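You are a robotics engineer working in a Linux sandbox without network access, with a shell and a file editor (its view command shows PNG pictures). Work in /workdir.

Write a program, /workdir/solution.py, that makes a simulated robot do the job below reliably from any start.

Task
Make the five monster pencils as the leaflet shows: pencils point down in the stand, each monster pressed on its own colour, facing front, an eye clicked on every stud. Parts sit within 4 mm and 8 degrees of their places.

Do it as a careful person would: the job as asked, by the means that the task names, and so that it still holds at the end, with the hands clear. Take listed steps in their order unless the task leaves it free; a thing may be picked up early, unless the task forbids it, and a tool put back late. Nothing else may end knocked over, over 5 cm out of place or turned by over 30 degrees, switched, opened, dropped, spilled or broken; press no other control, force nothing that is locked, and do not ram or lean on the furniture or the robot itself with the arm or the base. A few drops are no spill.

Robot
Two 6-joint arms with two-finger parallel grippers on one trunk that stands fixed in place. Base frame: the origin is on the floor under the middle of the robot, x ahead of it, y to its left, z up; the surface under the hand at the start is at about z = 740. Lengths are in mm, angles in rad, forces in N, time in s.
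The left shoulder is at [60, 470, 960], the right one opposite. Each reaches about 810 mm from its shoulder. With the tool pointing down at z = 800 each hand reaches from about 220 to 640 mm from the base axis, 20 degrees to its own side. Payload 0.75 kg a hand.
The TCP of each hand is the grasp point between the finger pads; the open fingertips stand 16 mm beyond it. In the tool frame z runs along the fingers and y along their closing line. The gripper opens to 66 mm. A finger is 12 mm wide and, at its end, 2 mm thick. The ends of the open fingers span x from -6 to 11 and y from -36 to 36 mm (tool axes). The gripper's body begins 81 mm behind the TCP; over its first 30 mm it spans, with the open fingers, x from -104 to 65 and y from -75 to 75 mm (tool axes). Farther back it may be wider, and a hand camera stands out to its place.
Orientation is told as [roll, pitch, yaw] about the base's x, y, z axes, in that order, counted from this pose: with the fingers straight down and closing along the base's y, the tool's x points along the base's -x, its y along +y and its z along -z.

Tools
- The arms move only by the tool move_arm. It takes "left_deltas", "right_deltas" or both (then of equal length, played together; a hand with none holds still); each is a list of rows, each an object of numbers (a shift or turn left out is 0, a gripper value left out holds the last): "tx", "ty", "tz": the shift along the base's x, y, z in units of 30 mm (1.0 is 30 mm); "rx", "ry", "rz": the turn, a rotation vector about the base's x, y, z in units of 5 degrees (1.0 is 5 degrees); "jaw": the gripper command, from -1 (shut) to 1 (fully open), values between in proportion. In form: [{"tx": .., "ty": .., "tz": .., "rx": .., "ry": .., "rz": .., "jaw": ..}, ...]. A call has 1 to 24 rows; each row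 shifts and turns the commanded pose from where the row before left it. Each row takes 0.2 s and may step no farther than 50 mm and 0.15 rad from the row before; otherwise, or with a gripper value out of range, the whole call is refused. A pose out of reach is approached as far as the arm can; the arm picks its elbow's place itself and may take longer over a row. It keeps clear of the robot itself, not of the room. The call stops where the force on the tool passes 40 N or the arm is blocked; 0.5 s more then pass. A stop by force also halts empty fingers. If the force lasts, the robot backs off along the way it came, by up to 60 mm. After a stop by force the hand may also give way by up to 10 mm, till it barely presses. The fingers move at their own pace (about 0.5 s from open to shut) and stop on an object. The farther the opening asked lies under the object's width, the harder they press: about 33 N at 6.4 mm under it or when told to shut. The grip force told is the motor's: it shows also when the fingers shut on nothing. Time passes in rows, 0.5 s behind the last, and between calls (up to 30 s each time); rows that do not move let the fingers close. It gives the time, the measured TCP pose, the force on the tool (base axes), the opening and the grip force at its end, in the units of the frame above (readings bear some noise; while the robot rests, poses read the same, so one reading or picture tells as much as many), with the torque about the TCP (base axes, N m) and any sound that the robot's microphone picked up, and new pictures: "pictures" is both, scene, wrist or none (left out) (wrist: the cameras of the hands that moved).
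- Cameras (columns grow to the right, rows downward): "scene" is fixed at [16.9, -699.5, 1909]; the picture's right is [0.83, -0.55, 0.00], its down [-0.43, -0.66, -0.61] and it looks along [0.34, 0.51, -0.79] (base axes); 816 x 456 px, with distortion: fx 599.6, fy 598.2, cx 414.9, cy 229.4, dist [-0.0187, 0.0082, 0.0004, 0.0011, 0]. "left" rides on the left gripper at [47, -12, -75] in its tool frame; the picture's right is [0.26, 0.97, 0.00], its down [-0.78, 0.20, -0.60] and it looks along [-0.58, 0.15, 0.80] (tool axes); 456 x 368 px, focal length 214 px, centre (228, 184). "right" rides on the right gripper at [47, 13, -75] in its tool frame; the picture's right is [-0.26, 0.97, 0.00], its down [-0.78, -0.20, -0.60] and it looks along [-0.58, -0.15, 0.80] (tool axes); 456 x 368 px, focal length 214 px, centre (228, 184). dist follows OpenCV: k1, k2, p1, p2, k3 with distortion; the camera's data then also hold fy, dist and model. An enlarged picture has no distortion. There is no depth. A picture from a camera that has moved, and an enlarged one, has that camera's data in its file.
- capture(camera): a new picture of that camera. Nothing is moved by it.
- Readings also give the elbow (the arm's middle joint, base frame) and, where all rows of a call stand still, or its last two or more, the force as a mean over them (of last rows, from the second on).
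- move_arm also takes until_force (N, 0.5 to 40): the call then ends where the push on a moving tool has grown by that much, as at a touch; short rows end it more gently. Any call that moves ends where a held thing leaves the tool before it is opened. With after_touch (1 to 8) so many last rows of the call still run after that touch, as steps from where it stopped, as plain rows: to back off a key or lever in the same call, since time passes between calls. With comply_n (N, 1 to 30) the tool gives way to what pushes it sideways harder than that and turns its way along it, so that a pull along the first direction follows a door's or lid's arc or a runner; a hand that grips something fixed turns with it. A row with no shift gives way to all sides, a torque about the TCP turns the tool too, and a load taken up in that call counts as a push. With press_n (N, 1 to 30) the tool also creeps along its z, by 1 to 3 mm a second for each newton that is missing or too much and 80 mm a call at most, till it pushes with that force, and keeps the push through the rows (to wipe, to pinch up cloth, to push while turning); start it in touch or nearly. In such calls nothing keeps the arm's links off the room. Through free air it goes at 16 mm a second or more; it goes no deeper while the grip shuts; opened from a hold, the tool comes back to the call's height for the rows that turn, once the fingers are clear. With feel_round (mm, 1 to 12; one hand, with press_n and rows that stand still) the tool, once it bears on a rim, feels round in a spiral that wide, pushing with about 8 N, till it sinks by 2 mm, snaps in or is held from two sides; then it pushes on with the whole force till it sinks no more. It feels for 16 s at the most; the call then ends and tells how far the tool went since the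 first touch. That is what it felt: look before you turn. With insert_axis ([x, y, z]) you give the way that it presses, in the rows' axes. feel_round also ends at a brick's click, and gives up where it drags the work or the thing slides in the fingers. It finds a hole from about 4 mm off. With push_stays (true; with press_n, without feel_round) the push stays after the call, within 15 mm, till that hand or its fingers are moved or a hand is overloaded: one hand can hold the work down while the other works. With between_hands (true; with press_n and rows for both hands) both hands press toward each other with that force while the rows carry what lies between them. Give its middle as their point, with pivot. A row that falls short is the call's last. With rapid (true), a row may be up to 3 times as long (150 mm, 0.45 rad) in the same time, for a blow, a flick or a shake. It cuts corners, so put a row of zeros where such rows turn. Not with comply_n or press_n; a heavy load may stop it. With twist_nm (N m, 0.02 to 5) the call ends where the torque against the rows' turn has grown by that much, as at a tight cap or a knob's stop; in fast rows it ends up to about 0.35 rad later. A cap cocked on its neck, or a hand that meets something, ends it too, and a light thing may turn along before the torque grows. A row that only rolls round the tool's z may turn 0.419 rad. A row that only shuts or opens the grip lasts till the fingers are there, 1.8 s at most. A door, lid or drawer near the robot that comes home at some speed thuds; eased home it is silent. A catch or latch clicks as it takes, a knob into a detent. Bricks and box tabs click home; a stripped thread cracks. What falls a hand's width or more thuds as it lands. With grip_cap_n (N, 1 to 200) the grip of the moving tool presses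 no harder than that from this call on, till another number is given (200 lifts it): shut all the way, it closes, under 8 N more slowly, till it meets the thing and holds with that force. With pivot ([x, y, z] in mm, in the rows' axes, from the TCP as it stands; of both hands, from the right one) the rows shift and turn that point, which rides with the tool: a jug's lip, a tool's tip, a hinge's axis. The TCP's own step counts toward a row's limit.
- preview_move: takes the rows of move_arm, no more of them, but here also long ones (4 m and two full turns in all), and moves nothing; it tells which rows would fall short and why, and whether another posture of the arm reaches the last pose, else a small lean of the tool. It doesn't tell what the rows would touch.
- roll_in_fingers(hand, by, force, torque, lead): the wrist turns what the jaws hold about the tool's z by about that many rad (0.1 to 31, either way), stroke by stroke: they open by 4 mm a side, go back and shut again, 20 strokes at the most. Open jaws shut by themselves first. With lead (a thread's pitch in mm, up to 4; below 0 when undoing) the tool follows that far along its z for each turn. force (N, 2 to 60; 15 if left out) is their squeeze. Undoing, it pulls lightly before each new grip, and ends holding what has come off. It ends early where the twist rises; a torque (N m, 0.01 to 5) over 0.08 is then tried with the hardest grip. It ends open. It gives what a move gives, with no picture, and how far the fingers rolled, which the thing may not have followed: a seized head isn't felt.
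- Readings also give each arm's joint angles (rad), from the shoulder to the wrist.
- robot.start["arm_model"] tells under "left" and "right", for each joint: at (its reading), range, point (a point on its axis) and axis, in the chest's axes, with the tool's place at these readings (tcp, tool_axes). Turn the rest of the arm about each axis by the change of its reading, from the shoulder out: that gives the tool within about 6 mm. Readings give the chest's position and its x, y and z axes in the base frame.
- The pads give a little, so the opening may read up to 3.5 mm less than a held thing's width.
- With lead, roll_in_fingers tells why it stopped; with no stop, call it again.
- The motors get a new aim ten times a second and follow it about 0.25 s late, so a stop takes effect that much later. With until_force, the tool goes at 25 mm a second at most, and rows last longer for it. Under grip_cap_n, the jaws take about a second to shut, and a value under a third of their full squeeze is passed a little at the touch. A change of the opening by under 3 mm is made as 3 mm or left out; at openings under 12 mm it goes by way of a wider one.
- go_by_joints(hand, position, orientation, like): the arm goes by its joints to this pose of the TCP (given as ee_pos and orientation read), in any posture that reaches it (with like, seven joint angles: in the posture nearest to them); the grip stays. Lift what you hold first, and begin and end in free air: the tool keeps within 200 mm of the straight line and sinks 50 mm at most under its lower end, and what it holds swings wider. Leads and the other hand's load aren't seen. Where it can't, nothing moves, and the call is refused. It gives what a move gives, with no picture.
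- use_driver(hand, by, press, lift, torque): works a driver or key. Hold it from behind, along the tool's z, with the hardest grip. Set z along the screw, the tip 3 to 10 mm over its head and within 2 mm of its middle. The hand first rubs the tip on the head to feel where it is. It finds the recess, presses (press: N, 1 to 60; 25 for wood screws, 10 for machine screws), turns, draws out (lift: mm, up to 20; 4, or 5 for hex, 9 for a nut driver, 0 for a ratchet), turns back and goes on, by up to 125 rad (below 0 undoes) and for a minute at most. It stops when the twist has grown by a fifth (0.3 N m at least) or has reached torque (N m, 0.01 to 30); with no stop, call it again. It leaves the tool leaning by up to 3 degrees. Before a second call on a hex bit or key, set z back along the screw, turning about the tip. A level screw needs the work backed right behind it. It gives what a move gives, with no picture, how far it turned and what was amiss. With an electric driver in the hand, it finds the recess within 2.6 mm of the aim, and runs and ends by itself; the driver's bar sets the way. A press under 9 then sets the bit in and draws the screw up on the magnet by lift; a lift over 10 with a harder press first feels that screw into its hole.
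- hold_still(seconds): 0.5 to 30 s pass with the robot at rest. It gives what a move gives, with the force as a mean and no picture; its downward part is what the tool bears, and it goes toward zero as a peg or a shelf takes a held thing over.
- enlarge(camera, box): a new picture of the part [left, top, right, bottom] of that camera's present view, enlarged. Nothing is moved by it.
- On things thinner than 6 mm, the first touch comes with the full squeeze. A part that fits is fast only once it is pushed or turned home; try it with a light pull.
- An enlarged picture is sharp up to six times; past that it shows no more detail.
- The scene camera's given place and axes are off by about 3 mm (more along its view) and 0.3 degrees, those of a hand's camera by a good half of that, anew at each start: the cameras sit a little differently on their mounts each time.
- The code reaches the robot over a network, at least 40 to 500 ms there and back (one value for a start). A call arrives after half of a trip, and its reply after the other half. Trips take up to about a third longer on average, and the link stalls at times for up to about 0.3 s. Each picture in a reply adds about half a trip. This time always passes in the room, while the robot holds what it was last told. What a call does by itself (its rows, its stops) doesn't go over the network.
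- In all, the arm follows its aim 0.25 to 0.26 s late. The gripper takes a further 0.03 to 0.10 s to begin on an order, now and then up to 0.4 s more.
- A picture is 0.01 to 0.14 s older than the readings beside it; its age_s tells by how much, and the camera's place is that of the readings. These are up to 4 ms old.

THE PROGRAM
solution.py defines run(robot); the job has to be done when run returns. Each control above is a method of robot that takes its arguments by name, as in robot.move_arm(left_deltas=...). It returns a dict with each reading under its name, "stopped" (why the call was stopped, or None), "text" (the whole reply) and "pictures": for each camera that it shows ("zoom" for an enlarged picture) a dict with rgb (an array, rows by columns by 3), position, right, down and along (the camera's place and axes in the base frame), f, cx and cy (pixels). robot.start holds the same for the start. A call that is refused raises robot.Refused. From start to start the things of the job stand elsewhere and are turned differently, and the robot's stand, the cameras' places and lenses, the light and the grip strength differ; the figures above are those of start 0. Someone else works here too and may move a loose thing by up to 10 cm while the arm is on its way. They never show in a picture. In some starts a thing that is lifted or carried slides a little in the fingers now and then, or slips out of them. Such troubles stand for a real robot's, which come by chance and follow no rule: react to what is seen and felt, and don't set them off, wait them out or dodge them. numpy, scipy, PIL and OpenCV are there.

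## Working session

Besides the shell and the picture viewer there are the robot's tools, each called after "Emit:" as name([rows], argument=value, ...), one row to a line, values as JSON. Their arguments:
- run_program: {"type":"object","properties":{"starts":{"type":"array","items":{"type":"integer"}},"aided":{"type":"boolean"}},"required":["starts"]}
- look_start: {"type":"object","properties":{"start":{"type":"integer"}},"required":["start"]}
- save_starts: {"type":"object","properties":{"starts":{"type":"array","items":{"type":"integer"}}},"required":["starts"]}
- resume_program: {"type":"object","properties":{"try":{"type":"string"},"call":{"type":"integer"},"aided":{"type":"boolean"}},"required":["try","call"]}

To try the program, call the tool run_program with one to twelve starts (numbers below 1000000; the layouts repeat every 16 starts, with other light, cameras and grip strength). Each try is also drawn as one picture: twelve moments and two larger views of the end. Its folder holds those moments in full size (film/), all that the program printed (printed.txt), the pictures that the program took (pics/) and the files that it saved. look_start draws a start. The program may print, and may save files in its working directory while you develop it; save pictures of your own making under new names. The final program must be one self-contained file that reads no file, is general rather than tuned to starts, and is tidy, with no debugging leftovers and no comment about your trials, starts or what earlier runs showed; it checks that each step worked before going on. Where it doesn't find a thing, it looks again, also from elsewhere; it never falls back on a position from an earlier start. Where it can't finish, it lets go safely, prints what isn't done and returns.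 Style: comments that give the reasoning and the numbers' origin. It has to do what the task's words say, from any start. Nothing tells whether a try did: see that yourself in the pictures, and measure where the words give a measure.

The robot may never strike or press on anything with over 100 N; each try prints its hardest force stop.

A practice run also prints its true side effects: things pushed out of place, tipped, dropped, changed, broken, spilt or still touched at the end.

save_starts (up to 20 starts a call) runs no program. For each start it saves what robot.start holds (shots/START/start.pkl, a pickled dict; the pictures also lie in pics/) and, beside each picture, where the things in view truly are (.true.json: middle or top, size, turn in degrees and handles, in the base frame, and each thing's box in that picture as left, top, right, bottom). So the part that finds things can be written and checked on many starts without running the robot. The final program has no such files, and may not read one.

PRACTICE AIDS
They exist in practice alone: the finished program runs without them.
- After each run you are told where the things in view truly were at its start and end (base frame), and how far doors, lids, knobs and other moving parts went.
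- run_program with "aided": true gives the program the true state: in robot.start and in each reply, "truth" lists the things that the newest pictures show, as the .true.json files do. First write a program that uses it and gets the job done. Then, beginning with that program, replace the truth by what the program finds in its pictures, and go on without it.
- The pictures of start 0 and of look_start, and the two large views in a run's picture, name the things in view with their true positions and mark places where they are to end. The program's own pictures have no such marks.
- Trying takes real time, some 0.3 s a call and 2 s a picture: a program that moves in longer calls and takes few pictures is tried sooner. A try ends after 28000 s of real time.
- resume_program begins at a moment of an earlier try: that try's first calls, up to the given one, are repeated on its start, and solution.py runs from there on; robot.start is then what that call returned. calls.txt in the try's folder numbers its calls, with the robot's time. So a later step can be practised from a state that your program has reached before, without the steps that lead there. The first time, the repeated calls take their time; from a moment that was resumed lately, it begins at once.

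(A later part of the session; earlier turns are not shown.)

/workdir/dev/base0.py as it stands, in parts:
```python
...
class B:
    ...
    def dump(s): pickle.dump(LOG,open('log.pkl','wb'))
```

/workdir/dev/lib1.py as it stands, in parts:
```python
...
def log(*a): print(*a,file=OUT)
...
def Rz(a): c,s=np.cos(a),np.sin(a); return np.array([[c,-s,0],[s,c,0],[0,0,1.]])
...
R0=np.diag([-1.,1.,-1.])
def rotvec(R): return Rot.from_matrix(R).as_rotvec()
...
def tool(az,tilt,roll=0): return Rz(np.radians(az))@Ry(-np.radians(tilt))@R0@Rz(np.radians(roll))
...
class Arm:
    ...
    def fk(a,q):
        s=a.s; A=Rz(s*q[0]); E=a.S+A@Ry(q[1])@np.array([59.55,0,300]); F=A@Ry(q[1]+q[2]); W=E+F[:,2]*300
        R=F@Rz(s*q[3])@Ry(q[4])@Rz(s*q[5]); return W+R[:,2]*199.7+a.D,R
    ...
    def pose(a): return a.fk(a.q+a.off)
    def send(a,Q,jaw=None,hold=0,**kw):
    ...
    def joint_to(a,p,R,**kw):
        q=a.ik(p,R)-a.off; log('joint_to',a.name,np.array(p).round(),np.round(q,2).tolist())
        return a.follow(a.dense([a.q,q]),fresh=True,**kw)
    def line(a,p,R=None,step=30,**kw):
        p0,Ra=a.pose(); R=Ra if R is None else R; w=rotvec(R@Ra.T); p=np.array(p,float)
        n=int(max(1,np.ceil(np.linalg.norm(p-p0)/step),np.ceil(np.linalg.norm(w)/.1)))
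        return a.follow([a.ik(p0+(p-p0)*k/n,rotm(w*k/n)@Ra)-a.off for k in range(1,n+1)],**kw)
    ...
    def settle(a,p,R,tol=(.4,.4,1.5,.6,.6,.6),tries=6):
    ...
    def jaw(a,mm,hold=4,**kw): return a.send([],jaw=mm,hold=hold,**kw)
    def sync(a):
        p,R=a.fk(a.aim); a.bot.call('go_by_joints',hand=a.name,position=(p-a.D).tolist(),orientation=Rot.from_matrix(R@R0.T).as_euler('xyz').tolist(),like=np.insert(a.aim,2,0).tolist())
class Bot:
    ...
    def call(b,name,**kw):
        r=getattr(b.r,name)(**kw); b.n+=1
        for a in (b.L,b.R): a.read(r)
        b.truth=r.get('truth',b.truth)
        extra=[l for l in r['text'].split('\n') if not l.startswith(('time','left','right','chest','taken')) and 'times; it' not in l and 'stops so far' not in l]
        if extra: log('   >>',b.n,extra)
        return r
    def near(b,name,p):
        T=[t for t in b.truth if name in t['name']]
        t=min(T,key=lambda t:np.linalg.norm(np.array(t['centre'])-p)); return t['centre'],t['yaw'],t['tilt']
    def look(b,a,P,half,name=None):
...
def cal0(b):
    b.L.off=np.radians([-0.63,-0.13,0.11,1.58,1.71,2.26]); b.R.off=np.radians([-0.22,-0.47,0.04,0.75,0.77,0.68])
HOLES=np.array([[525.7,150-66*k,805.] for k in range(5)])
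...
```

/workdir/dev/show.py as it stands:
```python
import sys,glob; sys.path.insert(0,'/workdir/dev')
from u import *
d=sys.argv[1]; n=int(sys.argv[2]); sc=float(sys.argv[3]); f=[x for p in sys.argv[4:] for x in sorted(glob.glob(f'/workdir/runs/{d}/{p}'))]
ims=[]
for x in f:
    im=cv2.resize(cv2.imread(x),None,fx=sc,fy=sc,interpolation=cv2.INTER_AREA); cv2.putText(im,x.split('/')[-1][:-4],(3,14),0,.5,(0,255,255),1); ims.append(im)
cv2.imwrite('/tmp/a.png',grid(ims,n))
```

```bash
cd /workdir; cat > /tmp/p3.py <<'E'
import pickle,numpy as np
np.set_printoptions(suppress=True,precision=1,linewidth=190)
D=pickle.load(open('/workdir/runs/015_start0/D.pkl','rb')); r0=D[0][2]
for i,(t,row,r) in enumerate(D):
    f=lambda k,s=1:((np.array(r[k])-r0[k])*s)
    if t in('rz','tz') and i%2 or i>150: continue
    print(t,np.delete(f('right_joint angles',1e3),2).round().astype(int),f('right_ee_pos'),f('right_orientation',1e3).round().astype(int),r['right_force'])
E
python3 /tmp/p3.py | sed 's/  */ /g'
```

```text
idle [0 0 0 0 0 0] [0. 0. 0.] [0 0 0] [-13.4, -10.9, -2.5]
idle [0 0 0 0 0 0] [0.1 0.1 0.1] [0 0 0] [-12.4, -11.1, -3.0]
idle [ 0 0 -2 0 0 0] [0.2 0.1 0.2] [0 0 0] [-10.9, -10.0, -3.2]
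idle [ 0 0 -2 0 0 0] [0.3 0.2 0.2] [0 0 0] [-10.1, -8.9, -1.7]
idle [ 0 2 -2 0 0 0] [0.4 0.2 0.1] [-1 -2 -1] [-8.4, -8.5, -1.4]
idle [ 0 2 -4 0 0 0] [0.5 0.2 0.1] [-1 -2 -1] [-7.9, -7.7, -2.2]
idle [ 0 2 -4 0 0 0] [0.4 0.4 0.3] [-1 -2 -1] [-8.2, -6.7, -2.2]
idle [-1 2 -4 0 1 0] [0.4 0.4 0.2] [-1 -2 -1] [-6.3, -6.3, -0.9]
idle [-1 2 -6 0 1 0] [0.5 0.4 0.1] [-1 -2 -1] [-6.1, -5.1, -0.9]
idle [-1 3 -6 0 1 0] [0.5 0.4 0. ] [-1 -2 -1] [-6.2, -5.4, -1.1]
idle [-1 3 -6 0 1 0] [ 0.5 0.4 -0.1] [-1 -2 -1] [-5.2, -5.2, -0.1]
idle [-1 3 -6 0 1 0] [ 0.6 0.4 -0.2] [-1 0 -1] [-4.8, -4.6, -0.2]
rz [-1 3 -6 0 1 0] [ 0.6 0.3 -0.2] [-1 0 -1] [-14.8, -12.2, -4.0]
rz [-1 5 -7 0 1 0] [ 0.8 0.5 -0.1] [-1 -2 -1] [-12.7, -10.8, -2.1]
rz [ 0 5 -9 -3 3 -5] [ 1.6 0.3 -0.2] [-2 -3 3] [-1.4, -1.8, 1.4]
rz [ 0 7 -4 -3 -2 -5] [ 1.2 0.3 -2.2] [-4 -1 4] [5.9, 5.2, 3.7]
rz [ 0 7 -11 -2 7 -12] [ 0.6 0.2 -0.3] [-4 0 12] [-14.5, -13.1, -3.7]
rz [ 0 7 -13 -2 7 -12] [ 0.8 0.4 -0.1] [-2 0 12] [-12.9, -10.0, -3.7]
rz [ 0 9 -7 -3 1 -17] [ 1. 0.1 -2.1] [-4 0 15] [6.4, 6.5, 4.7]
rz [ 0 9 -6 -3 1 -17] [ 1. 0.3 -2.7] [-6 0 17] [4.7, 4.3, 3.2]
rz [ 0 9 -6 -3 1 -19] [ 1. 0.3 -2.9] [-6 0 19] [-5.3, -3.7, -1.4]
rz [ 0 9 -16 -2 10 -24] [0.5 0.3 0. ] [-4 2 24] [-13.5, -11.9, -3.6]
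rz [ 0 10 -18 -5 12 -31] [ 1.1 0.3 -0.1] [-6 0 29] [-6.0, -5.7, -0.4]
rz [ 0 10 -20 -5 12 -31] [ 1.2 0.4 -0.2] [-6 0 31] [-6.2, -5.7, -0.4]
rz [ 0 10 -20 -3 12 -38] [ 1. 0.8 -0.4] [-4 2 38] [-11.0, -10.6, -2.9]
rz [ 0 12 -21 -3 12 -38] [ 1.2 1. -0.2] [-4 0 38] [-9.2, -7.4, -1.8]
rz [ 0 12 -18 -5 7 -42] [ 1.4 0.8 -1.7] [-5 0 41] [6.5, 5.3, 3.5]
idle [ 0 12 -16 -5 7 -44] [ 1.3 0.6 -2.8] [-8 0 43] [4.0, 2.8, 1.9]
idle [ 0 12 -14 -5 7 -44] [ 1.2 0.5 -3.1] [-8 2 43] [2.6, 2.0, 1.4]
idle [ 0 14 -14 -5 5 -44] [ 1.2 0.5 -3.2] [-8 2 43] [3.8, 1.2, 2.1]
idle [ 0 14 -14 -5 5 -44] [ 1.2 0.5 -3.4] [-8 2 43] [2.0, 2.7, 1.8]
idle [ 0 14 -13 -5 5 -44] [ 1.1 0.5 -3.5] [-9 2 43] [1.5, 2.0, 1.4]
idle [ 0 14 -13 -5 5 -44] [ 1.1 0.5 -3.7] [-9 2 43] [2.3, 1.2, 1.1]
idle [ 0 14 -13 -5 5 -44] [ 0.8 0.5 -3.8] [-9 2 43] [2.1, 0.6, 0.4]
idle [ 2 14 -13 -5 5 -44] [ 0.8 0.5 -3.9] [-9 2 43] [0.9, 1.0, 0.6]
ry [ 2 14 -13 -5 5 -44] [ 0.7 0.5 -4.1] [-9 4 43] [0.2, 0.1, 0.7]
ry [ 2 14 -13 -2 5 -44] [ 0.1 0.9 -4. ] [-6 6 43] [0.3, 0.8, -0.6]
ry [ 0 14 -13 -2 5 -44] [ 0.1 0.8 -4.1] [-6 6 43] [1.0, 0.4, 1.1]
ry [ 0 14 -11 -2 5 -44] [ 0.2 0.8 -4.1] [-6 6 43] [-0.3, 0.1, 0.6]
ry [ 0 14 -16 0 14 -44] [-0.7 0.6 -3. ] [-7 11 43] [-12.8, -12.1, -4.0]
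ry [ 0 14 -18 0 15 -44] [-0.5 0.6 -2.8] [-7 11 43] [-11.8, -10.1, -3.4]
ry [ 0 14 -18 0 15 -44] [-0.4 0.6 -2.7] [-7 11 43] [-10.9, -9.1, -3.2]
ry [ 0 14 -20 0 15 -44] [-0.2 0.6 -2.6] [-7 11 43] [-9.2, -8.4, -2.6]
ry [ 0 16 -20 0 15 -44] [ 0. 0.5 -2.4] [-7 11 43] [-8.5, -7.8, -2.9]
ry [ 0 17 -30 4 24 -44] [-0.2 0.7 -0.6] [-6 13 43] [-15.1, -13.7, -3.4]
ry [ 0 17 -30 4 24 -44] [ 0. 0.7 -0.6] [-6 13 43] [-14.1, -11.9, -3.3]
ry [ 0 17 -32 4 24 -44] [ 0.1 0.8 -0.5] [-6 11 43] [-12.7, -10.9, -2.7]
ry [ -3 23 -42 12 35 -45] [-0.4 1.4 0.4] [ 2 20 43] [-14.8, -12.8, -4.0]
ry [ -3 23 -46 14 35 -47] [-0.1 1.5 0.7] [ 3 20 43] [-14.1, -12.3, -4.6]
ry [ -3 24 -48 14 35 -47] [0.1 1.5 0.8] [ 3 20 43] [-11.9, -11.0, -4.2]
ry [ -5 24 -48 14 36 -47] [0.6 1.3 0.8] [ 3 20 43] [-6.0, -5.4, -0.3]
ry [ -5 31 -60 16 50 -47] [-0.4 0.8 0.6] [-2 27 43] [-14.3, -13.2, -3.1]
ry [ -5 31 -61 16 52 -47] [-0.4 0.7 0.7] [-2 28 43] [-14.8, -12.5, -3.9]
ry [ -5 33 -63 16 52 -47] [-0.2 0.8 0.8] [-2 28 43] [-12.3, -11.6, -3.4]
ry [ -5 33 -63 16 52 -47] [-0.1 0.8 0.8] [-2 27 41] [-11.1, -9.8, -2.9]
ry [ -5 33 -65 16 52 -47] [0. 0.8 0.6] [-2 28 41] [-12.0, -10.8, -2.7]
ry [ -5 35 -65 16 52 -47] [0.1 0.8 0.6] [-2 26 41] [-11.3, -9.9, -2.6]
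ry [ -5 35 -67 16 52 -47] [0.4 0.7 0.4] [-2 26 41] [-10.5, -9.6, -2.9]
ry [ -7 52 -100 23 78 -47] [0. 1.2 0.2] [-2 41 41] [-15.3, -13.0, -3.3]
ry [ -8 56 -107 24 83 -47] [0.3 1.1 0.4] [-2 42 41] [-14.7, -12.7, -4.2]
ry [ -8 56 -109 24 83 -49] [0.4 1.1 0.4] [-2 41 41] [-13.7, -11.7, -3.7]
ry [ -8 57 -109 24 83 -49] [0.8 1.2 0.7] [-2 41 41] [0.2, 1.4, 1.9]
ry [ -8 57 -107 24 82 -49] [ 0.7 1.4 -0.1] [-2 41 41] [-3.1, -2.8, 1.0]
ry [ -8 57 -107 24 82 -49] [ 0.8 1.3 -0.3] [-2 41 41] [-3.2, -2.0, 1.2]
ry [ -8 57 -107 24 82 -49] [ 0.8 1.2 -0.4] [-2 42 41] [-3.6, -3.0, 0.6]
idle [ -8 57 -107 24 82 -49] [ 0.8 1.2 -0.6] [-2 42 40] [-2.9, -2.8, 0.0]
idle [ -8 57 -107 24 82 -49] [ 1.1 0.9 -0.7] [-2 42 40] [-3.4, -1.6, 0.5]
idle [ -8 59 -107 28 82 -54] [ 0.7 1.2 -0.8] [ 0 44 46] [-5.9, -4.4, -1.3]
idle [ -8 59 -107 28 82 -54] [ 0.8 1.1 -0.9] [ 0 44 46] [-6.0, -4.2, -1.1]
idle [ -10 59 -107 28 82 -54] [ 0.8 1.1 -1. ] [-1 46 47] [-6.6, -4.0, -1.2]
idle [ -10 59 -107 28 82 -54] [ 0.9 1. -1.1] [-1 46 47] [-5.9, -4.8, -0.6]
idle [ -10 59 -109 28 82 -54] [ 0.9 0.9 -1.2] [-1 46 47] [-5.1, -4.3, -1.0]
idle [ -10 59 -109 28 82 -54] [ 1. 0.9 -1.2] [-1 46 47] [-4.1, -3.6, -0.7]
tx [ -10 59 -109 28 83 -54] [ 0.8 1.2 -1.2] [-1 46 47] [-4.4, -3.3, -1.0]
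tx [ -10 61 -110 28 85 -54] [ 1. 1. -0.6] [-1 46 47] [-16.2, -12.8, -4.3]
tx [ -10 61 -112 28 85 -54] [ 1.1 1.1 -0.4] [ 2 46 45] [-14.5, -12.8, -3.4]
tx [ -10 64 -119 28 89 -54] [ 1.5 1. -0.5] [ 2 46 45] [-16.7, -13.3, -4.1]
tx [ -12 64 -121 28 89 -54] [ 1.7 1. -0.4] [ 1 44 45] [-13.9, -11.6, -3.0]
tx [ -12 66 -123 28 90 -54] [ 1.9 1. -0.3] [ 1 44 45] [-13.1, -10.2, -3.4]
tx [ -12 66 -123 28 90 -54] [ 2. 1. -0.3] [ 1 44 45] [-12.6, -9.4, -2.8]
tx [ -12 73 -138 28 97 -56] [ 2.8 1.4 -0.1] [ 1 44 45] [-15.8, -12.2, -3.6]
tx [ -12 75 -140 28 97 -56] [3. 1.4 0. ] [ 1 44 45] [-14.5, -11.6, -4.2]
tx [ -12 75 -142 28 99 -56] [3.2 1.4 0.1] [ 1 44 45] [-13.2, -11.3, -4.1]
tx [ -12 75 -142 28 99 -56] [3.3 1.4 0.1] [ 1 44 45] [-11.4, -9.7, -3.5]
tx [ -14 75 -143 28 99 -56] [3.7 1.4 0.2] [ 1 44 45] [-11.4, -9.3, -3.0]
tx [ -14 84 -159 28 108 -56] [ 4.2 1.5 -0.1] [ 0 45 45] [-16.0, -13.0, -4.0]
tx [ -14 85 -159 28 110 -56] [ 4.3 1.5 -0.1] [ 1 45 45] [-13.8, -12.6, -5.6]
tx [ -14 85 -161 28 110 -56] [4.4 1.4 0. ] [ 1 45 45] [-13.4, -10.0, -3.9]
tx [ -14 91 -171 28 115 -58] [4.9 1.5 0.2] [ 1 45 45] [-15.1, -12.8, -3.5]
tx [ -14 91 -173 28 115 -58] [5.1 1.5 0.4] [ 1 45 45] [-14.2, -12.0, -4.1]
tx [ -14 92 -173 28 115 -58] [5.3 1.5 0.4] [ 1 45 45] [-12.9, -10.8, -2.8]
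tx [ -15 92 -175 28 115 -58] [5.6 1.2 0.3] [ 1 44 45] [-9.8, -8.0, -2.1]
tx [ -15 99 -189 28 124 -59] [6.2 1.5 0.3] [ 1 46 45] [-15.6, -12.5, -3.2]
tx [ -15 99 -191 28 124 -59] [6.4 1.5 0.4] [ 1 46 45] [-14.6, -12.3, -3.8]
tx [ -15 101 -192 28 124 -59] [6.5 1.5 0.5] [ 1 44 45] [-12.6, -11.4, -2.9]
tx [ -15 101 -192 28 124 -59] [6.7 1.5 0.5] [ 1 44 45] [-12.3, -9.8, -1.7]
tx [ -17 110 -205 28 129 -59] [ 7.1 1.9 -0.8] [ 1 46 45] [-15.2, -13.0, -3.6]
tx [ -17 110 -206 28 131 -59] [ 7.1 1.5 -0.6] [ 1 47 45] [-15.4, -12.3, -3.5]
tx [ -17 110 -208 28 131 -59] [ 7.3 1.4 -0.5] [ 1 46 45] [-14.3, -11.0, -3.6]
tx [ -17 117 -219 28 136 -61] [ 7.8 1.6 -0.4] [ 1 46 45] [-15.6, -13.0, -3.8]
tx [ -17 117 -220 28 138 -61] [ 8. 1.6 -0.3] [ 1 46 45] [-13.8, -11.8, -2.5]
tx [ -19 117 -222 28 139 -61] [ 8. 1.2 -0.2] [-1 47 45] [-13.9, -11.9, -3.9]
tx [ -19 124 -236 28 146 -61] [8.6 1.8 0.1] [ 1 46 45] [-15.5, -12.7, -3.2]
idle [ -19 124 -238 28 146 -61] [8.8 1.7 0.1] [ 1 46 45] [-14.2, -11.8, -3.2]
idle [ -19 125 -238 28 146 -61] [8.9 1.7 0.1] [ 1 46 45] [-11.3, -11.2, -2.0]
idle [ -19 125 -239 28 146 -61] [9. 1.7 0.1] [ 1 46 45] [-10.8, -9.6, -1.5]
idle [ -19 125 -239 28 146 -61] [9.2 1.5 0.3] [ 1 46 45] [-9.5, -7.5, -1.2]
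idle [ -19 125 -239 28 146 -61] [9.3 1.4 0.3] [ 1 46 45] [-9.2, -7.2, -1.5]
idle [ -19 125 -241 28 146 -61] [9.3 1.4 0.2] [ 1 46 45] [-8.4, -8.4, -0.8]
idle [ -19 127 -241 28 148 -61] [9.4 1.4 0.2] [ 1 46 45] [-7.7, -6.8, -0.9]
idle [ -21 127 -241 28 148 -61] [9.5 1.4 0.1] [ 1 46 45] [-8.0, -5.9, -1.4]
tz [ -21 127 -243 28 148 -61] [9.5 1.3 0. ] [ 1 46 45] [-2.4, -2.4, 1.2]
tz [ -21 129 -236 30 143 -63] [ 9.9 1.4 -2.3] [ 1 48 45] [6.0, 5.1, 3.2]
tz [ -21 129 -233 30 139 -63] [ 9.9 1.3 -3.8] [ 0 48 45] [6.1, 6.2, 4.2]
tz [ -21 129 -227 30 134 -63] [10.2 1.4 -5.7] [ 0 48 45] [6.6, 6.3, 3.5]
tz [ -21 131 -210 30 124 -63] [ 9.6 0.9 -11.2] [-4 54 45] [8.5, 7.6, 3.8]
tz [ -21 131 -194 30 113 -63] [ 9.3 0.5 -15.6] [-7 60 43] [1.9, 1.8, 0.3]
tz [ -21 131 -191 30 110 -63] [ 9.5 0.5 -16.5] [-7 58 43] [9.3, 7.8, 2.8]
tz [ -21 129 -185 30 106 -63] [ 9.8 0.4 -17.5] [-7 58 43] [9.1, 7.8, 3.5]
tz [ -21 129 -180 30 101 -63] [ 9.4 0.3 -19.4] [-7 60 43] [9.8, 8.9, 2.4]
tz [ -21 129 -178 30 97 -63] [ 9.6 0.3 -19.8] [-7 58 43] [9.3, 7.9, 2.2]
tz [ -21 129 -163 30 87 -63] [ 9.5 0.1 -24.5] [-11 63 43] [13.3, 10.7, 2.1]
tz [ -21 129 -159 30 85 -64] [ 9.5 0. -24.6] [-11 63 43] [2.7, 1.6, -0.1]
tz [ -22 127 -149 30 78 -64] [ 9.1 0. -28. ] [-13 65 43] [11.8, 10.0, 1.9]
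```

```bash
cd /workdir; cat > dev/t8.py <<'E'
def run(robot):
    b=Bot(robot); cal0(b); L,A=b.L,b.R; L.sync(); A.sync(); D=[]
    L.joint_to([300,380,1000],tool(0,0))
    A.joint_to([480,-100,950],tool(0,0)); A.sync()
    def go(tag,**row):
        r=b.call('move_arm',right_deltas=[row]); r.pop('truth',0); D.append((tag,row,r))
    for k in range(30): go('tx+',tx=.005)
    for k in range(30): go('tx-',tx=-.005)
    A.sync(); A.joint_to([500,-50,980],tool(15,40)); a0=A.aim.copy()
    for j in (4,0):
      for s in np.r_[0:12,12:-12:-1,-12:0]:
        A.aim=a0.copy(); A.aim[j]+=s*1.e-3; p,R=A.fk(A.aim)
        r=b.call('go_by_joints',hand='right',position=(p-A.D).tolist(),orientation=Rot.from_matrix(R@R0.T).as_euler('xyz').tolist()); r.pop('truth',0); D.append((f'g{j} {s}',0,r))
    pickle.dump(D,open('D.pkl','wb'))
E
cat dev/lib1.py dev/t8.py > solution.py
```

```text
(no output)
```

Emit:
run_program(starts=[0], aided=true)

```text
start 0: the program ran to its end; ended at 206 s after 164 calls; force stops 0; side effects: none; picture: runs/016_start0/film.png
truly, at the start (base frame, mm): class pencil middle [507.0, 347.0, 767.0], turned -90.0 degrees; class pencil middle [507.0, 233.0, 767.0], turned -90.0 degrees; class pencil middle [507.0, 385.0, 767.0], turned -90.0 degrees; class pencil middle [507.0, 309.0, 767.0], turned -90.0 degrees; class pencil middle [507.0, 271.0, 767.0], turned -90.0 degrees; knitted monster middle [530.0, -242.0, 792.0], turned -81.0 degrees; snap-on eye middle [442.0, -101.0, 758.0], turned -98.0 degrees; knitted monster middle [615.0, -205.0, 792.0], turned -90.0 degrees; snap-on eye middle [432.0, -172.0, 758.0], turned -107.0 degrees; snap-on eye middle [432.0, -223.0, 758.0], turned -126.0 degrees; knitted monster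 middle [530.0, -317.0, 792.0], turned -93.0 degrees; snap-on eye middle [432.0, -276.0, 758.0], turned -97.0 degrees; snap-on eye middle [377.0, -145.0, 758.0], turned -126.0 degrees; knitted monster middle [615.0, -355.0, 792.0], turned -104.0 degrees; snap-on eye middle [377.0, -199.0, 758.0], turned -50.0 degrees; knitted monster middle [615.0, -280.0, 792.0], turned -85.0 degrees
truly, at the end (base frame, mm): class pencil middle [507.0, 347.0, 767.0], turned -90.0 degrees; class pencil middle [507.0, 233.0, 767.0], turned -90.0 degrees; class pencil middle [507.0, 385.0, 767.0], turned -90.0 degrees; class pencil middle [507.0, 309.0, 767.0], turned -90.0 degrees; class pencil middle [507.0, 271.0, 767.0], turned -90.0 degrees; knitted monster middle [530.0, -242.0, 792.0], turned -81.0 degrees; snap-on eye middle [442.0, -101.0, 758.0], turned -98.0 degrees; knitted monster middle [615.0, -205.0, 792.0], turned -90.0 degrees; snap-on eye middle [432.0, -172.0, 758.0], turned -107.0 degrees; snap-on eye middle [432.0, -223.0, 758.0], turned -126.0 degrees; knitted monster middle [530.0, -317.0, 792.0], turned -93.0 degrees; snap-on eye middle [432.0, -276.0, 758.0], turned -97.0 degrees; snap-on eye middle [377.0, -145.0, 758.0], turned -126.0 degrees; knitted monster middle [615.0, -355.0, 792.0], turned -104.0 degrees; snap-on eye middle [377.0, -199.0, 758.0], turned -50.0 degrees; knitted monster middle [615.0, -280.0, 792.0], turned -85.0 degrees
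```

```bash
cd /workdir; cat > /tmp/p3.py <<'E'
import pickle,numpy as np
np.set_printoptions(suppress=True,precision=1,linewidth=190)
D=pickle.load(open('/workdir/runs/016_start0/D.pkl','rb')); r0=D[0][2]
print([int(d[2]['right_joint angles'][3]*1e3-r0['right_joint angles'][3]*1e3) for d in D[:60]]); print([round(d[2]['right_force'][0]) for d in D[:60]])
r0=D[60][2]
for i,(t,row,r) in enumerate(D[60:]):
    f=lambda k,s=1:((np.array(r[k])-r0[k])*s)
    if i%2==0: print(t,np.delete(f('right_joint angles',1e3),2).round().astype(int),f('right_ee_pos'),round(r['right_force'][1]),r['time'])
E
python3 /tmp/p3.py | sed 's/  */ /g'
```

```text
[0, -2, -2, -4, -4, -6, -6, -9, -11, -11, -13, -13, -21, -23, -23, -25, -25, -27, -27, -27, -25, -28, -30, -30, -32, -32, -34, -34, -34, -35, -35, -35, -35, -35, -35, -37, -37, -37, -37, -35, -35, -34, -34, -34, -30, -30, -30, -30, -25, -25, -23, -23, -23, -21, -21, -21, -20, -20, -20, -14]
[-11, -14, -14, -12, -12, -10, -8, -15, -14, -12, -11, -11, -14, -13, -12, -11, -10, -9, 2, 0, 0, -15, -14, -12, -12, -11, -9, -8, -8, -8, -8, -7, -6, -5, -5, -4, -4, -4, 7, 6, 4, 3, 2, 2, 7, -4, -4, -3, 7, 7, 6, 6, 5, 5, 4, 8, 6, 6, 5, 10]
g4 0 [0 0 0 0 0 0] [0. 0. 0.] 9 88.4
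g4 2 [ 0 -2 2 -2 0 0] [-0.1 0.2 0.7] 10 90.9
g4 4 [ 0 -2 4 -2 -2 2] [-0.4 0.1 0.9] 9 93.3
g4 6 [ 0 -4 9 -2 -5 2] [-1.2 -0.4 -0.1] 7 95.8
g4 8 [ 0 -5 9 -2 2 2] [-1.8 -1.3 0.3] 2 98.3
g4 10 [ 2 -7 9 -2 2 2] [-1.6 -1.2 0.9] 6 100.9
g4 12 [ 2 -7 9 -2 2 2] [-1.8 -1.4 1.4] 5 103.5
g4 10 [ 2 -9 9 -4 2 2] [-1.8 -1.1 2.1] 6 106.1
g4 8 [ 2 -9 11 -4 2 2] [-1.9 -1.2 2.6] -1 108.5
g4 6 [ 2 -11 9 -4 4 0] [-1.8 -1.3 3.6] 0 111.0
g4 4 [ 2 -11 7 -2 4 0] [-1.9 -1.1 4.3] -1 113.4
g4 2 [ 2 -12 7 -2 4 -3] [-1.6 -0.6 5.2] 4 115.8
g4 0 [ 2 -12 11 -13 -7 9] [-0.8 -0.3 5.9] 6 118.2
g4 -2 [ 2 -14 11 -13 -7 9] [-1.1 -0.2 6.2] 0 120.7
g4 -4 [ 2 -14 9 -13 -7 9] [-1. 0. 6.8] 1 123.2
g4 -6 [ 4 -16 9 -13 -10 9] [-0.8 1.1 7.8] 8 125.7
g4 -8 [ 4 -16 11 -13 -12 9] [-1. 1.2 7.8] 6 128.2
g4 -10 [ 4 -16 11 -13 -12 7] [-1. 1.3 8.3] 1 130.7
g4 -12 [ 4 -18 9 -13 -12 7] [-1. 1.6 8.9] 1 133.1
g4 -10 [ 4 -18 9 -13 -12 7] [-0.8 1.6 9.5] 0 135.5
g4 -8 [ 4 -18 9 -13 -12 7] [-0.8 1.7 9.9] 1 138.1
g4 -6 [ 4 -18 9 -13 -12 7] [-0.9 1.7 10. ] 5 140.5
g4 -4 [ 4 -19 11 -9 -12 7] [-1.7 2. 9.7] 0 143.1
g4 -2 [ 4 -19 11 -7 -12 7] [-1.7 1.9 9.8] 7 145.5
g0 0 [ 4 -19 11 -7 -14 7] [-1.8 1.6 9.6] 5 148.0
g0 2 [ 4 -21 12 -7 -14 7] [-1.9 1.4 9.5] 4 150.4
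g0 4 [ 4 -21 12 -7 -14 7] [-2.1 1.4 9.5] 3 152.9
g0 6 [ 5 -21 14 -6 -8 0] [-3.2 1.5 9.2] -1 155.3
g0 8 [ 9 -21 12 -6 -7 0] [-4.2 2.5 9.6] -2 157.7
g0 10 [ 11 -21 11 -6 -3 0] [-5.1 2.8 10. ] -2 160.2
g0 12 [ 12 -23 11 -6 -3 4] [-5.7 3.7 10.4] 0 162.6
g0 10 [ 12 -23 9 -6 -3 4] [-5.8 3.9 10.8] -3 165.1
g0 8 [ 12 -23 9 -6 -3 4] [-5.7 4. 11.4] -3 167.5
g0 6 [ 11 -23 9 -6 -3 2] [-5.4 3.7 11.6] 3 170.0
g0 4 [ 9 -23 9 -6 -3 0] [-4.6 3. 11.6] 4 172.5
g0 2 [ 7 -23 9 -6 -5 -3] [-3.9 2.2 11.4] 3 174.9
g0 0 [ 7 -23 11 -14 -5 9] [-2.9 1.4 12.3] 1 177.4
g0 -2 [ 5 -23 11 -14 -5 9] [-1.8 0.6 12.3] 1 179.9
g0 -4 [ 2 -25 11 -14 -5 7] [-0.9 -0.5 12.4] 2 182.4
g0 -6 [ 0 -25 11 -13 -5 4] [ 0.2 -1.5 12.4] 3 184.9
g0 -8 [ -3 -25 11 -7 -8 2] [ 0.9 -1.8 12.4] 2 187.3
g0 -10 [ -5 -25 11 -6 -10 -2] [ 1.7 -2.7 12.1] 1 189.8
g0 -12 [ -5 -25 12 -14 -10 11] [ 2.9 -3.6 12.7] 1 192.3
g0 -10 [ -7 -25 12 -14 -10 11] [ 3. -3.7 12.7] 2 194.7
g0 -8 [ -5 -25 12 -7 -10 2] [ 1.7 -3.1 12.1] 1 197.2
g0 -6 [ -5 -25 12 -4 -8 0] [ 1.4 -3. 12.1] -4 199.6
g0 -4 [ -5 -25 11 -4 -8 0] [ 1.4 -2.8 12.4] -2 202.1
g0 -2 [ -3 -25 11 -4 -7 0] [ 0.5 -1.7 12.8] -2 204.6
```

```bash
cd /workdir; cat dev/t6.py; cat dev/t5.py; tail -5 runs/009_start0/calls.txt
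```

```text
def run(robot):
    b=Bot(robot); cal0(b); L,A=b.L,b.R; L.sync(); A.sync(); L.jaw(66)
    for m,k,az,tilt,mode in (((530,-317),2,10,50,'plain'),((615,-280),4,25,35,'feel'),((615,-355),3,10,50,'plain')):
        g=np.array([*m,792.]); _,yaw,_=b.near('monster',g); Rg=tool(az+yaw+90,tilt); t=g-Rg[:,2]*8
        A.joint_to(t+[-60,0,140],Rg,jaw=66); A.line(t-Rg[:,2]*55,Rg); A.settle(t-Rg[:,2]*50,Rg,tol=(1,1,3,1,1,1)); b.look(A,g,55,f'a{k}')
        A.line(t,Rg,step=8); A.settle(t,Rg,tol=(1,1,2,1,1,1)); log('before',b.near('monster',g))
        A.jaw(0); p,R=A.pose(); log('gap',A.gap,A.grip,p,b.near('monster',g)); b.look(A,g,70,f'b{k}')
        A.line(p+[0,0,40],R,step=8); log('up',A.F,b.near('monster',p)); A.line(p+[-90,0,220],R)
        H=HOLES[k]+[-.7,2,0]; c=np.array(b.near('pencil',H+[0,0,37])[0]); top=np.r_[(H+(c-H)*2.2)[:2],929.5]
        P,Ro=watch(L,top+[0,0,20],-55,-5,200); L.joint_to(P+[-40,30,40],Ro); L.line(P,Ro)
        Rp=tool(az,tilt); A.joint_to(top+[-90,-20,80],Rp); A.line(top+[0,0,55]-Rp[:,2]*8,Rp); b.call('capture',camera='right')
        p,R=A.pose(); cm,yaw,tl=b.near('monster',p); rel=R.T@(np.array(cm)-p); log('inhand',rel,yaw,tl)
        Rp=Rz(np.radians(-90-yaw))@R; t=top+[0,0,27]-Rp@rel
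        A.line(t+[0,0,12],Rp); A.settle(t+[0,0,8],Rp); b.look(L,top+[0,0,25],60,f'c{k}'); b.look(A,top+[0,0,20],60,f'd{k}'); b.call('capture',camera='scene')
        st=lambda s: log(s,A.err(t,Rp),'F',A.F,b.near('monster',top),b.near('pencil',c))
        st('hover')
        if mode=='plain':
            for z in (0,-8,-16,-24,-32,-40,-48):
                r=A.line(t+[0,0,z],Rp,step=3); st(z)
                if r['stopped'] or A.F[2]>25: break
        else:
            A.line(t+[0,0,1],Rp,step=3); A.send([],hold=4,press_n=20,insert_axis=[0,0,-1],feel_round=5); A.aim=A.q.copy(); st('feel')
        b.look(L,top+[0,0,15],60,f'e{k}')
        A.jaw(66); st('open'); p,R=A.pose(); A.line(p-R[:,2]*70+[0,0,10]); st('back'); b.look(L,top+[0,0,15],60,f'f{k}'); A.line(A.pose()[0]+[-60,-60,40]); A.sync()
    log(b.n)
def run(robot):
    b=Bot(robot); cal0(b); L,R_=b.L,b.R
    c=robot.start['pictures']['scene']; p=np.array([330,-250,1020.]); d=c['position']-p; d/=np.linalg.norm(d)
    z=np.array([1,0,0.])-d*d[0]; z/=np.linalg.norm(z); z=np.cross(d,np.cross([.5,-.5,-.7],d)); z/=np.linalg.norm(z)
    for n,R in (('hx',np.stack([d,np.cross(z,d),z],1)),('hy',np.stack([np.cross(d,z),d,z],1))):
        P=p+z*60; q=R_.ik(P,R); log(n,q*100)
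        R_.joint_to(P,R); R_.settle(P,R,tries=2); pic=b.look(None,p-z*40,260,n); pickle.dump((pic,R_.pose()),open(n+'.pkl','wb'))
    R_.joint_to([300,-380,1000],tool(0,0)); L.sync(); R_.sync()
    for y,k in ((271,4),(309,3),(385,2),(233,1),(347,0)):
        Rg=tool(0,-20); g=np.array([515,y,770.])
        L.joint_to(g+[-20,0,110],Rg,jaw=26); L.line(g+[0,0,15],Rg,step=25); L.settle(g+[0,0,10],Rg,tol=(1,1,3,1,1,1)); L.line(g,Rg,step=4)
        L.jaw(0); p,R=L.pose(); log('gap',L.gap,L.grip,p,b.near('pencil',g))
        tip=R.T@(np.array([419.5,y,767])-p); ax=R.T@np.array([1.,0,0])
        L.line(g+[-60,0,150],Rg); b.call('capture',camera='scene')
        az={0:5,1:0,2:-10,3:-20,4:-30}[k]; Rp=tool(az,70); Rp=rotm(np.cross(Rp@ax,UP))@Rp; H=HOLES[k]; t=H-Rp@tip
        L.joint_to(t+[-70,30,60],Rp); L.line(t+[0,0,25],Rp); L.settle(t+[0,0,12],Rp)
        p,R=L.pose(); b.call('capture',camera='scene'); log('hover',p+R@(tip+87.5*ax),b.near('pencil',p))
        for z in (-10,-40,-54):
            r=L.line(t+[0,0,z],Rp,step=5); p,R=L.pose(); log(z,L.err(t+[0,0,z],Rp),'F',L.F,b.near('pencil',p))
        L.jaw(30); p,R=L.pose(); L.line(p-R[:,2]*70+[0,0,20]); log('back',b.near('pencil',p))
        L.line([400,L.pose()[0][1]+40,990])
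    b.look(None,HOLES[2]+[0,0,70],300,'d'); log([(t['centre'],t['yaw'],t['tilt']) for t in b.truth if 'pencil' in t['name']],b.n)
125 248.0 s move_arm
126 250.2 s move_arm
127 251.9 s move_arm
128 254.0 s move_arm
129 254.6 s enlarge
```

View /workdir/runs/009_start0/film.png

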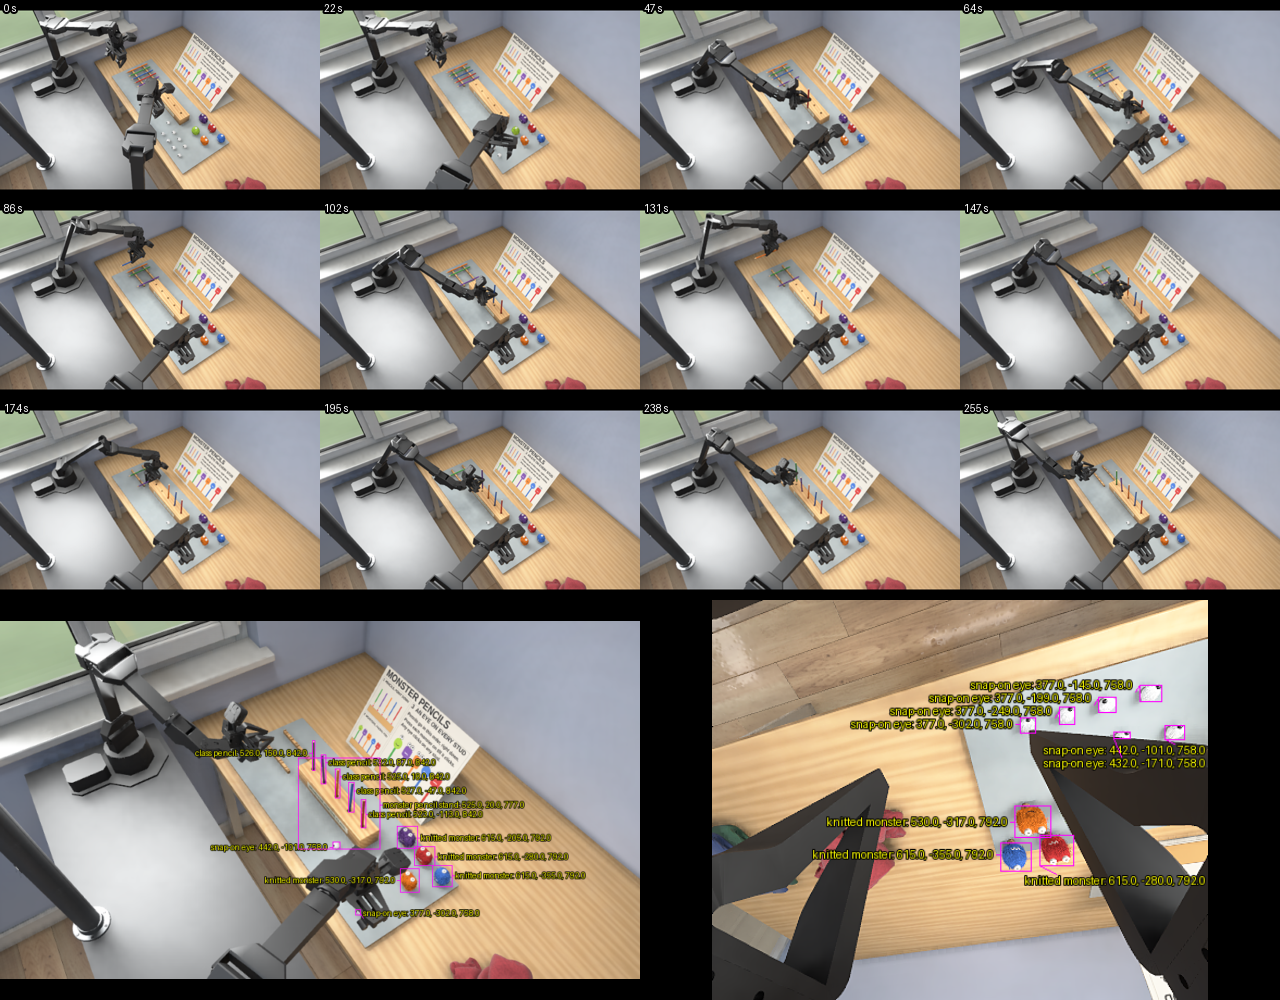

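```bash
cd /workdir; cat > dev/lib2.py <<'E'
def jac(a,q):
    p,R=a.fk(q); J=np.zeros((6,6))
    for i in range(6):
        qq=q.copy(); qq[i]+=1e-5; pp,RR=a.fk(qq); J[:,i]=np.r_[pp-p,rotvec(RR@R.T)]/1e-5
    return J
def _read(a,r):
    n=a.name
    if n+'_ee_pos' not in r: return
    j=np.delete(r[n+'_joint angles'],2); p,R=a.fk(j); J=jac(a,j); e=np.r_[r[n+'_ee_pos']+a.D-p,rotvec(Rot.from_euler('xyz',r[n+'_orientation']).as_matrix()@R0@R.T)]
    w=np.r_[[1/.12]*3,[1/1e-3]*3]; a.q=j+np.linalg.lstsq(np.r_[J*w[:,None],np.eye(6)/.6e-3],np.r_[e*w,np.zeros(6)],rcond=None)[0]
    a.gap=r[n+'_finger_gap']; a.F=np.array(r.get(n+'_mean force',r[n+'_force'])); a.grip=r[n+'_grasp_force']
Arm.read=_read
def calcam(a,z):
    p,R=a.fk(a.q); P,RR=a.pose(); dR=RR@R.T
    return dict(rgb=z['rgb'],c=P+dR@(z['position']+a.D-p),R=dR@np.stack([z['right'],z['down'],z['along']],1),f=z['f'],cx=z['cx'],cy=z['cy'])
def low(a,P,az,tilt,dist,z):
    al=np.array([-.577,-.152*a.s,.803]); R=tool(0,tilt); v=R@al; R=Rz(np.radians(az)-np.arctan2(v[1],v[0]))@R
    c=np.array(P)-dist*np.array([np.cos(np.radians(az)),np.sin(np.radians(az)),0]); c[2]=z; return c-R@[47,12.6*a.s,-75],R
SH={}
def shot(b,a,P,half,name):
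    z=b.look(a,P,half,name); SH[name]=calcam(a,z); pickle.dump(SH,open('SH.pkl','wb')); return SH[name]
E
cat > dev/t9.py <<'E'
def run(robot):
    b=Bot(robot); cal0(b); L,A=b.L,b.R; L.sync(); A.sync(); L.jaw(66)
    m,k,az,tilt=(530,-317),2,10,45
    g=np.array([*m,792.]); _,yaw,_=b.near('monster',g); Rg=tool(az+yaw+90,tilt); t=g-Rg[:,2]*4
    A.joint_to(t+[-60,0,140],Rg,jaw=66); A.line(t-Rg[:,2]*55,Rg); A.settle(t-Rg[:,2]*50,Rg,tol=(1,1,3,1,1,1))
    A.line(t,Rg,step=8); A.settle(t,Rg,tol=(1,1,2,1,1,1)); A.jaw(0); p,R=A.pose(); rel=R.T@(g-p); log('gap',A.gap,A.grip,rel)
    A.line(p+[0,0,40],R,step=8); A.line(p+[-90,0,220],R)
    H=HOLES[k]+[-.7,2,0]; c=np.array(b.near('pencil',H+[0,0,37])[0]); top=np.r_[(H+(c-H)*2.2)[:2],929.5]
    Rp=Rz(np.radians(-90-yaw))@R; t=top+[0,0,27+10]-Rp@rel
    A.joint_to(t+[-60,-20,50],Rp); A.line(t+[0,0,15],Rp); A.line(t,Rp,step=6); A.settle(t,Rp,tries=3)
    for n,v in (('a',-60),('b',-15)):
        P,Ro=low(L,top,v,55,165,868); 
        if n=='a': L.joint_to(P+[-20,30,100],Ro)
        L.line(P,Ro); L.settle(P,Ro,tries=1); L.send([],hold=1,pictures='wrist'); shot(b,L,top+[0,0,8],32,n)
    shot(b,A,top+[0,0,10],50,'c'); log(b.n,A.pose()[0],b.near('monster',top),b.near('pencil',c))
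E
cat dev/lib1.py dev/lib2.py dev/t9.py > solution.py
```

```text
(no output)
```

Emit:
resume_program(try="009_start0", call=128, aided=true)

```text
start 0: the program ran to its end; ended at 325 s after 33 calls; force stops 0; side effects: mp monster orange is still touched; picture: runs/017_start0/film.png
truly, at the start (base frame, mm): class pencil middle [507.0, 347.0, 767.0], turned -90.0 degrees; class pencil middle [507.0, 233.0, 767.0], turned -90.0 degrees; class pencil middle [507.0, 385.0, 767.0], turned -90.0 degrees; class pencil middle [507.0, 309.0, 767.0], turned -90.0 degrees; class pencil middle [507.0, 271.0, 767.0], turned -90.0 degrees; knitted monster middle [530.0, -242.0, 792.0], turned -81.0 degrees; snap-on eye middle [442.0, -101.0, 758.0], turned -98.0 degrees; knitted monster middle [615.0, -205.0, 792.0], turned -90.0 degrees; snap-on eye middle [432.0, -172.0, 758.0], turned -107.0 degrees; snap-on eye middle [432.0, -223.0, 758.0], turned -126.0 degrees; knitted monster middle [530.0, -317.0, 792.0], turned -93.0 degrees; snap-on eye middle [432.0, -276.0, 758.0], turned -97.0 degrees; snap-on eye middle [377.0, -145.0, 758.0], turned -126.0 degrees; knitted monster middle [615.0, -355.0, 792.0], turned -104.0 degrees; snap-on eye middle [377.0, -199.0, 758.0], turned -50.0 degrees; knitted monster middle [615.0, -280.0, 792.0], turned -85.0 degrees
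truly, at the end (base frame, mm): class pencil middle [527.0, 149.0, 842.0], turned -54.0 degrees; class pencil middle [528.0, 84.0, 842.0], turned -92.0 degrees; class pencil middle [524.0, 17.0, 842.0], turned -66.0 degrees; class pencil middle [526.0, -47.0, 842.0], turned -123.0 degrees; class pencil middle [522.0, -113.0, 842.0], turned -87.0 degrees; knitted monster middle [529.0, -242.0, 792.0], turned -81.0 degrees; snap-on eye middle [441.0, -101.0, 758.0], turned -98.0 degrees; knitted monster middle [614.0, -205.0, 792.0], turned -90.0 degrees; snap-on eye middle [431.0, -172.0, 758.0], turned -107.0 degrees; snap-on eye middle [431.0, -223.0, 758.0], turned -126.0 degrees; knitted monster middle [524.0, 19.0, 971.0], turned -92.0 degrees; snap-on eye middle [431.0, -276.0, 758.0], turned -97.0 degrees; snap-on eye middle [376.0, -145.0, 758.0], turned -126.0 degrees; knitted monster middle [614.0, -355.0, 792.0], turned -104.0 degrees; snap-on eye middle [376.0, -199.0, 758.0], turned -50.0 degrees; knitted monster middle [614.0, -280.0, 792.0], turned -85.0 degrees
```

```bash
cd /workdir; d=$(ls runs | tail -1); cat runs/$d/o.txt | cut -c1-200; ls runs/$d/pics | tail; python3 dev/show.py $d 3 1.2 '[abc].png' 'pics/*left.png'
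```

```text
joint_to right [ 467. -317.  935.] [0.48, 0.0, 2.24, -1.04, 0.28, 1.25]
 settle right 3 [-0.1  0.   1.   0.4 -0.5  0. ]
 settle right 1 [ 0.1 -0.4  0.4  0.1  0.1 -0.2]
gap 44.3 33.0 [ 0.7 -0.8  3.6]
joint_to right [ 461.   -4. 1020.] [1.05, 0.57, 1.08, -0.69, 1.02, 1.08]
 settle right 2 [-0.7 -0.2 -0.   0.3 -0.4  0.4]
joint_to left [464. 111. 963.] [0.56, 0.28, 1.83, 1.24, 0.52, -1.67]
 settle left 0 [0.  1.7 0.4 0.3 0.  0.1]
 settle left 0 [-0.6 -1.   0.7  0.1 -0.3  0.1]
32 [520.1  18.7 974.5] ([524.0, 19.0, 971.0], -92.0, 1) ([524.0, 17.0, 842.0], -66.0, 2)
188_left.json
188_left.png
189_zoom.json
189_zoom.png
195_left.json
195_left.png
196_zoom.json
196_zoom.png
197_zoom.json
197_zoom.png
```

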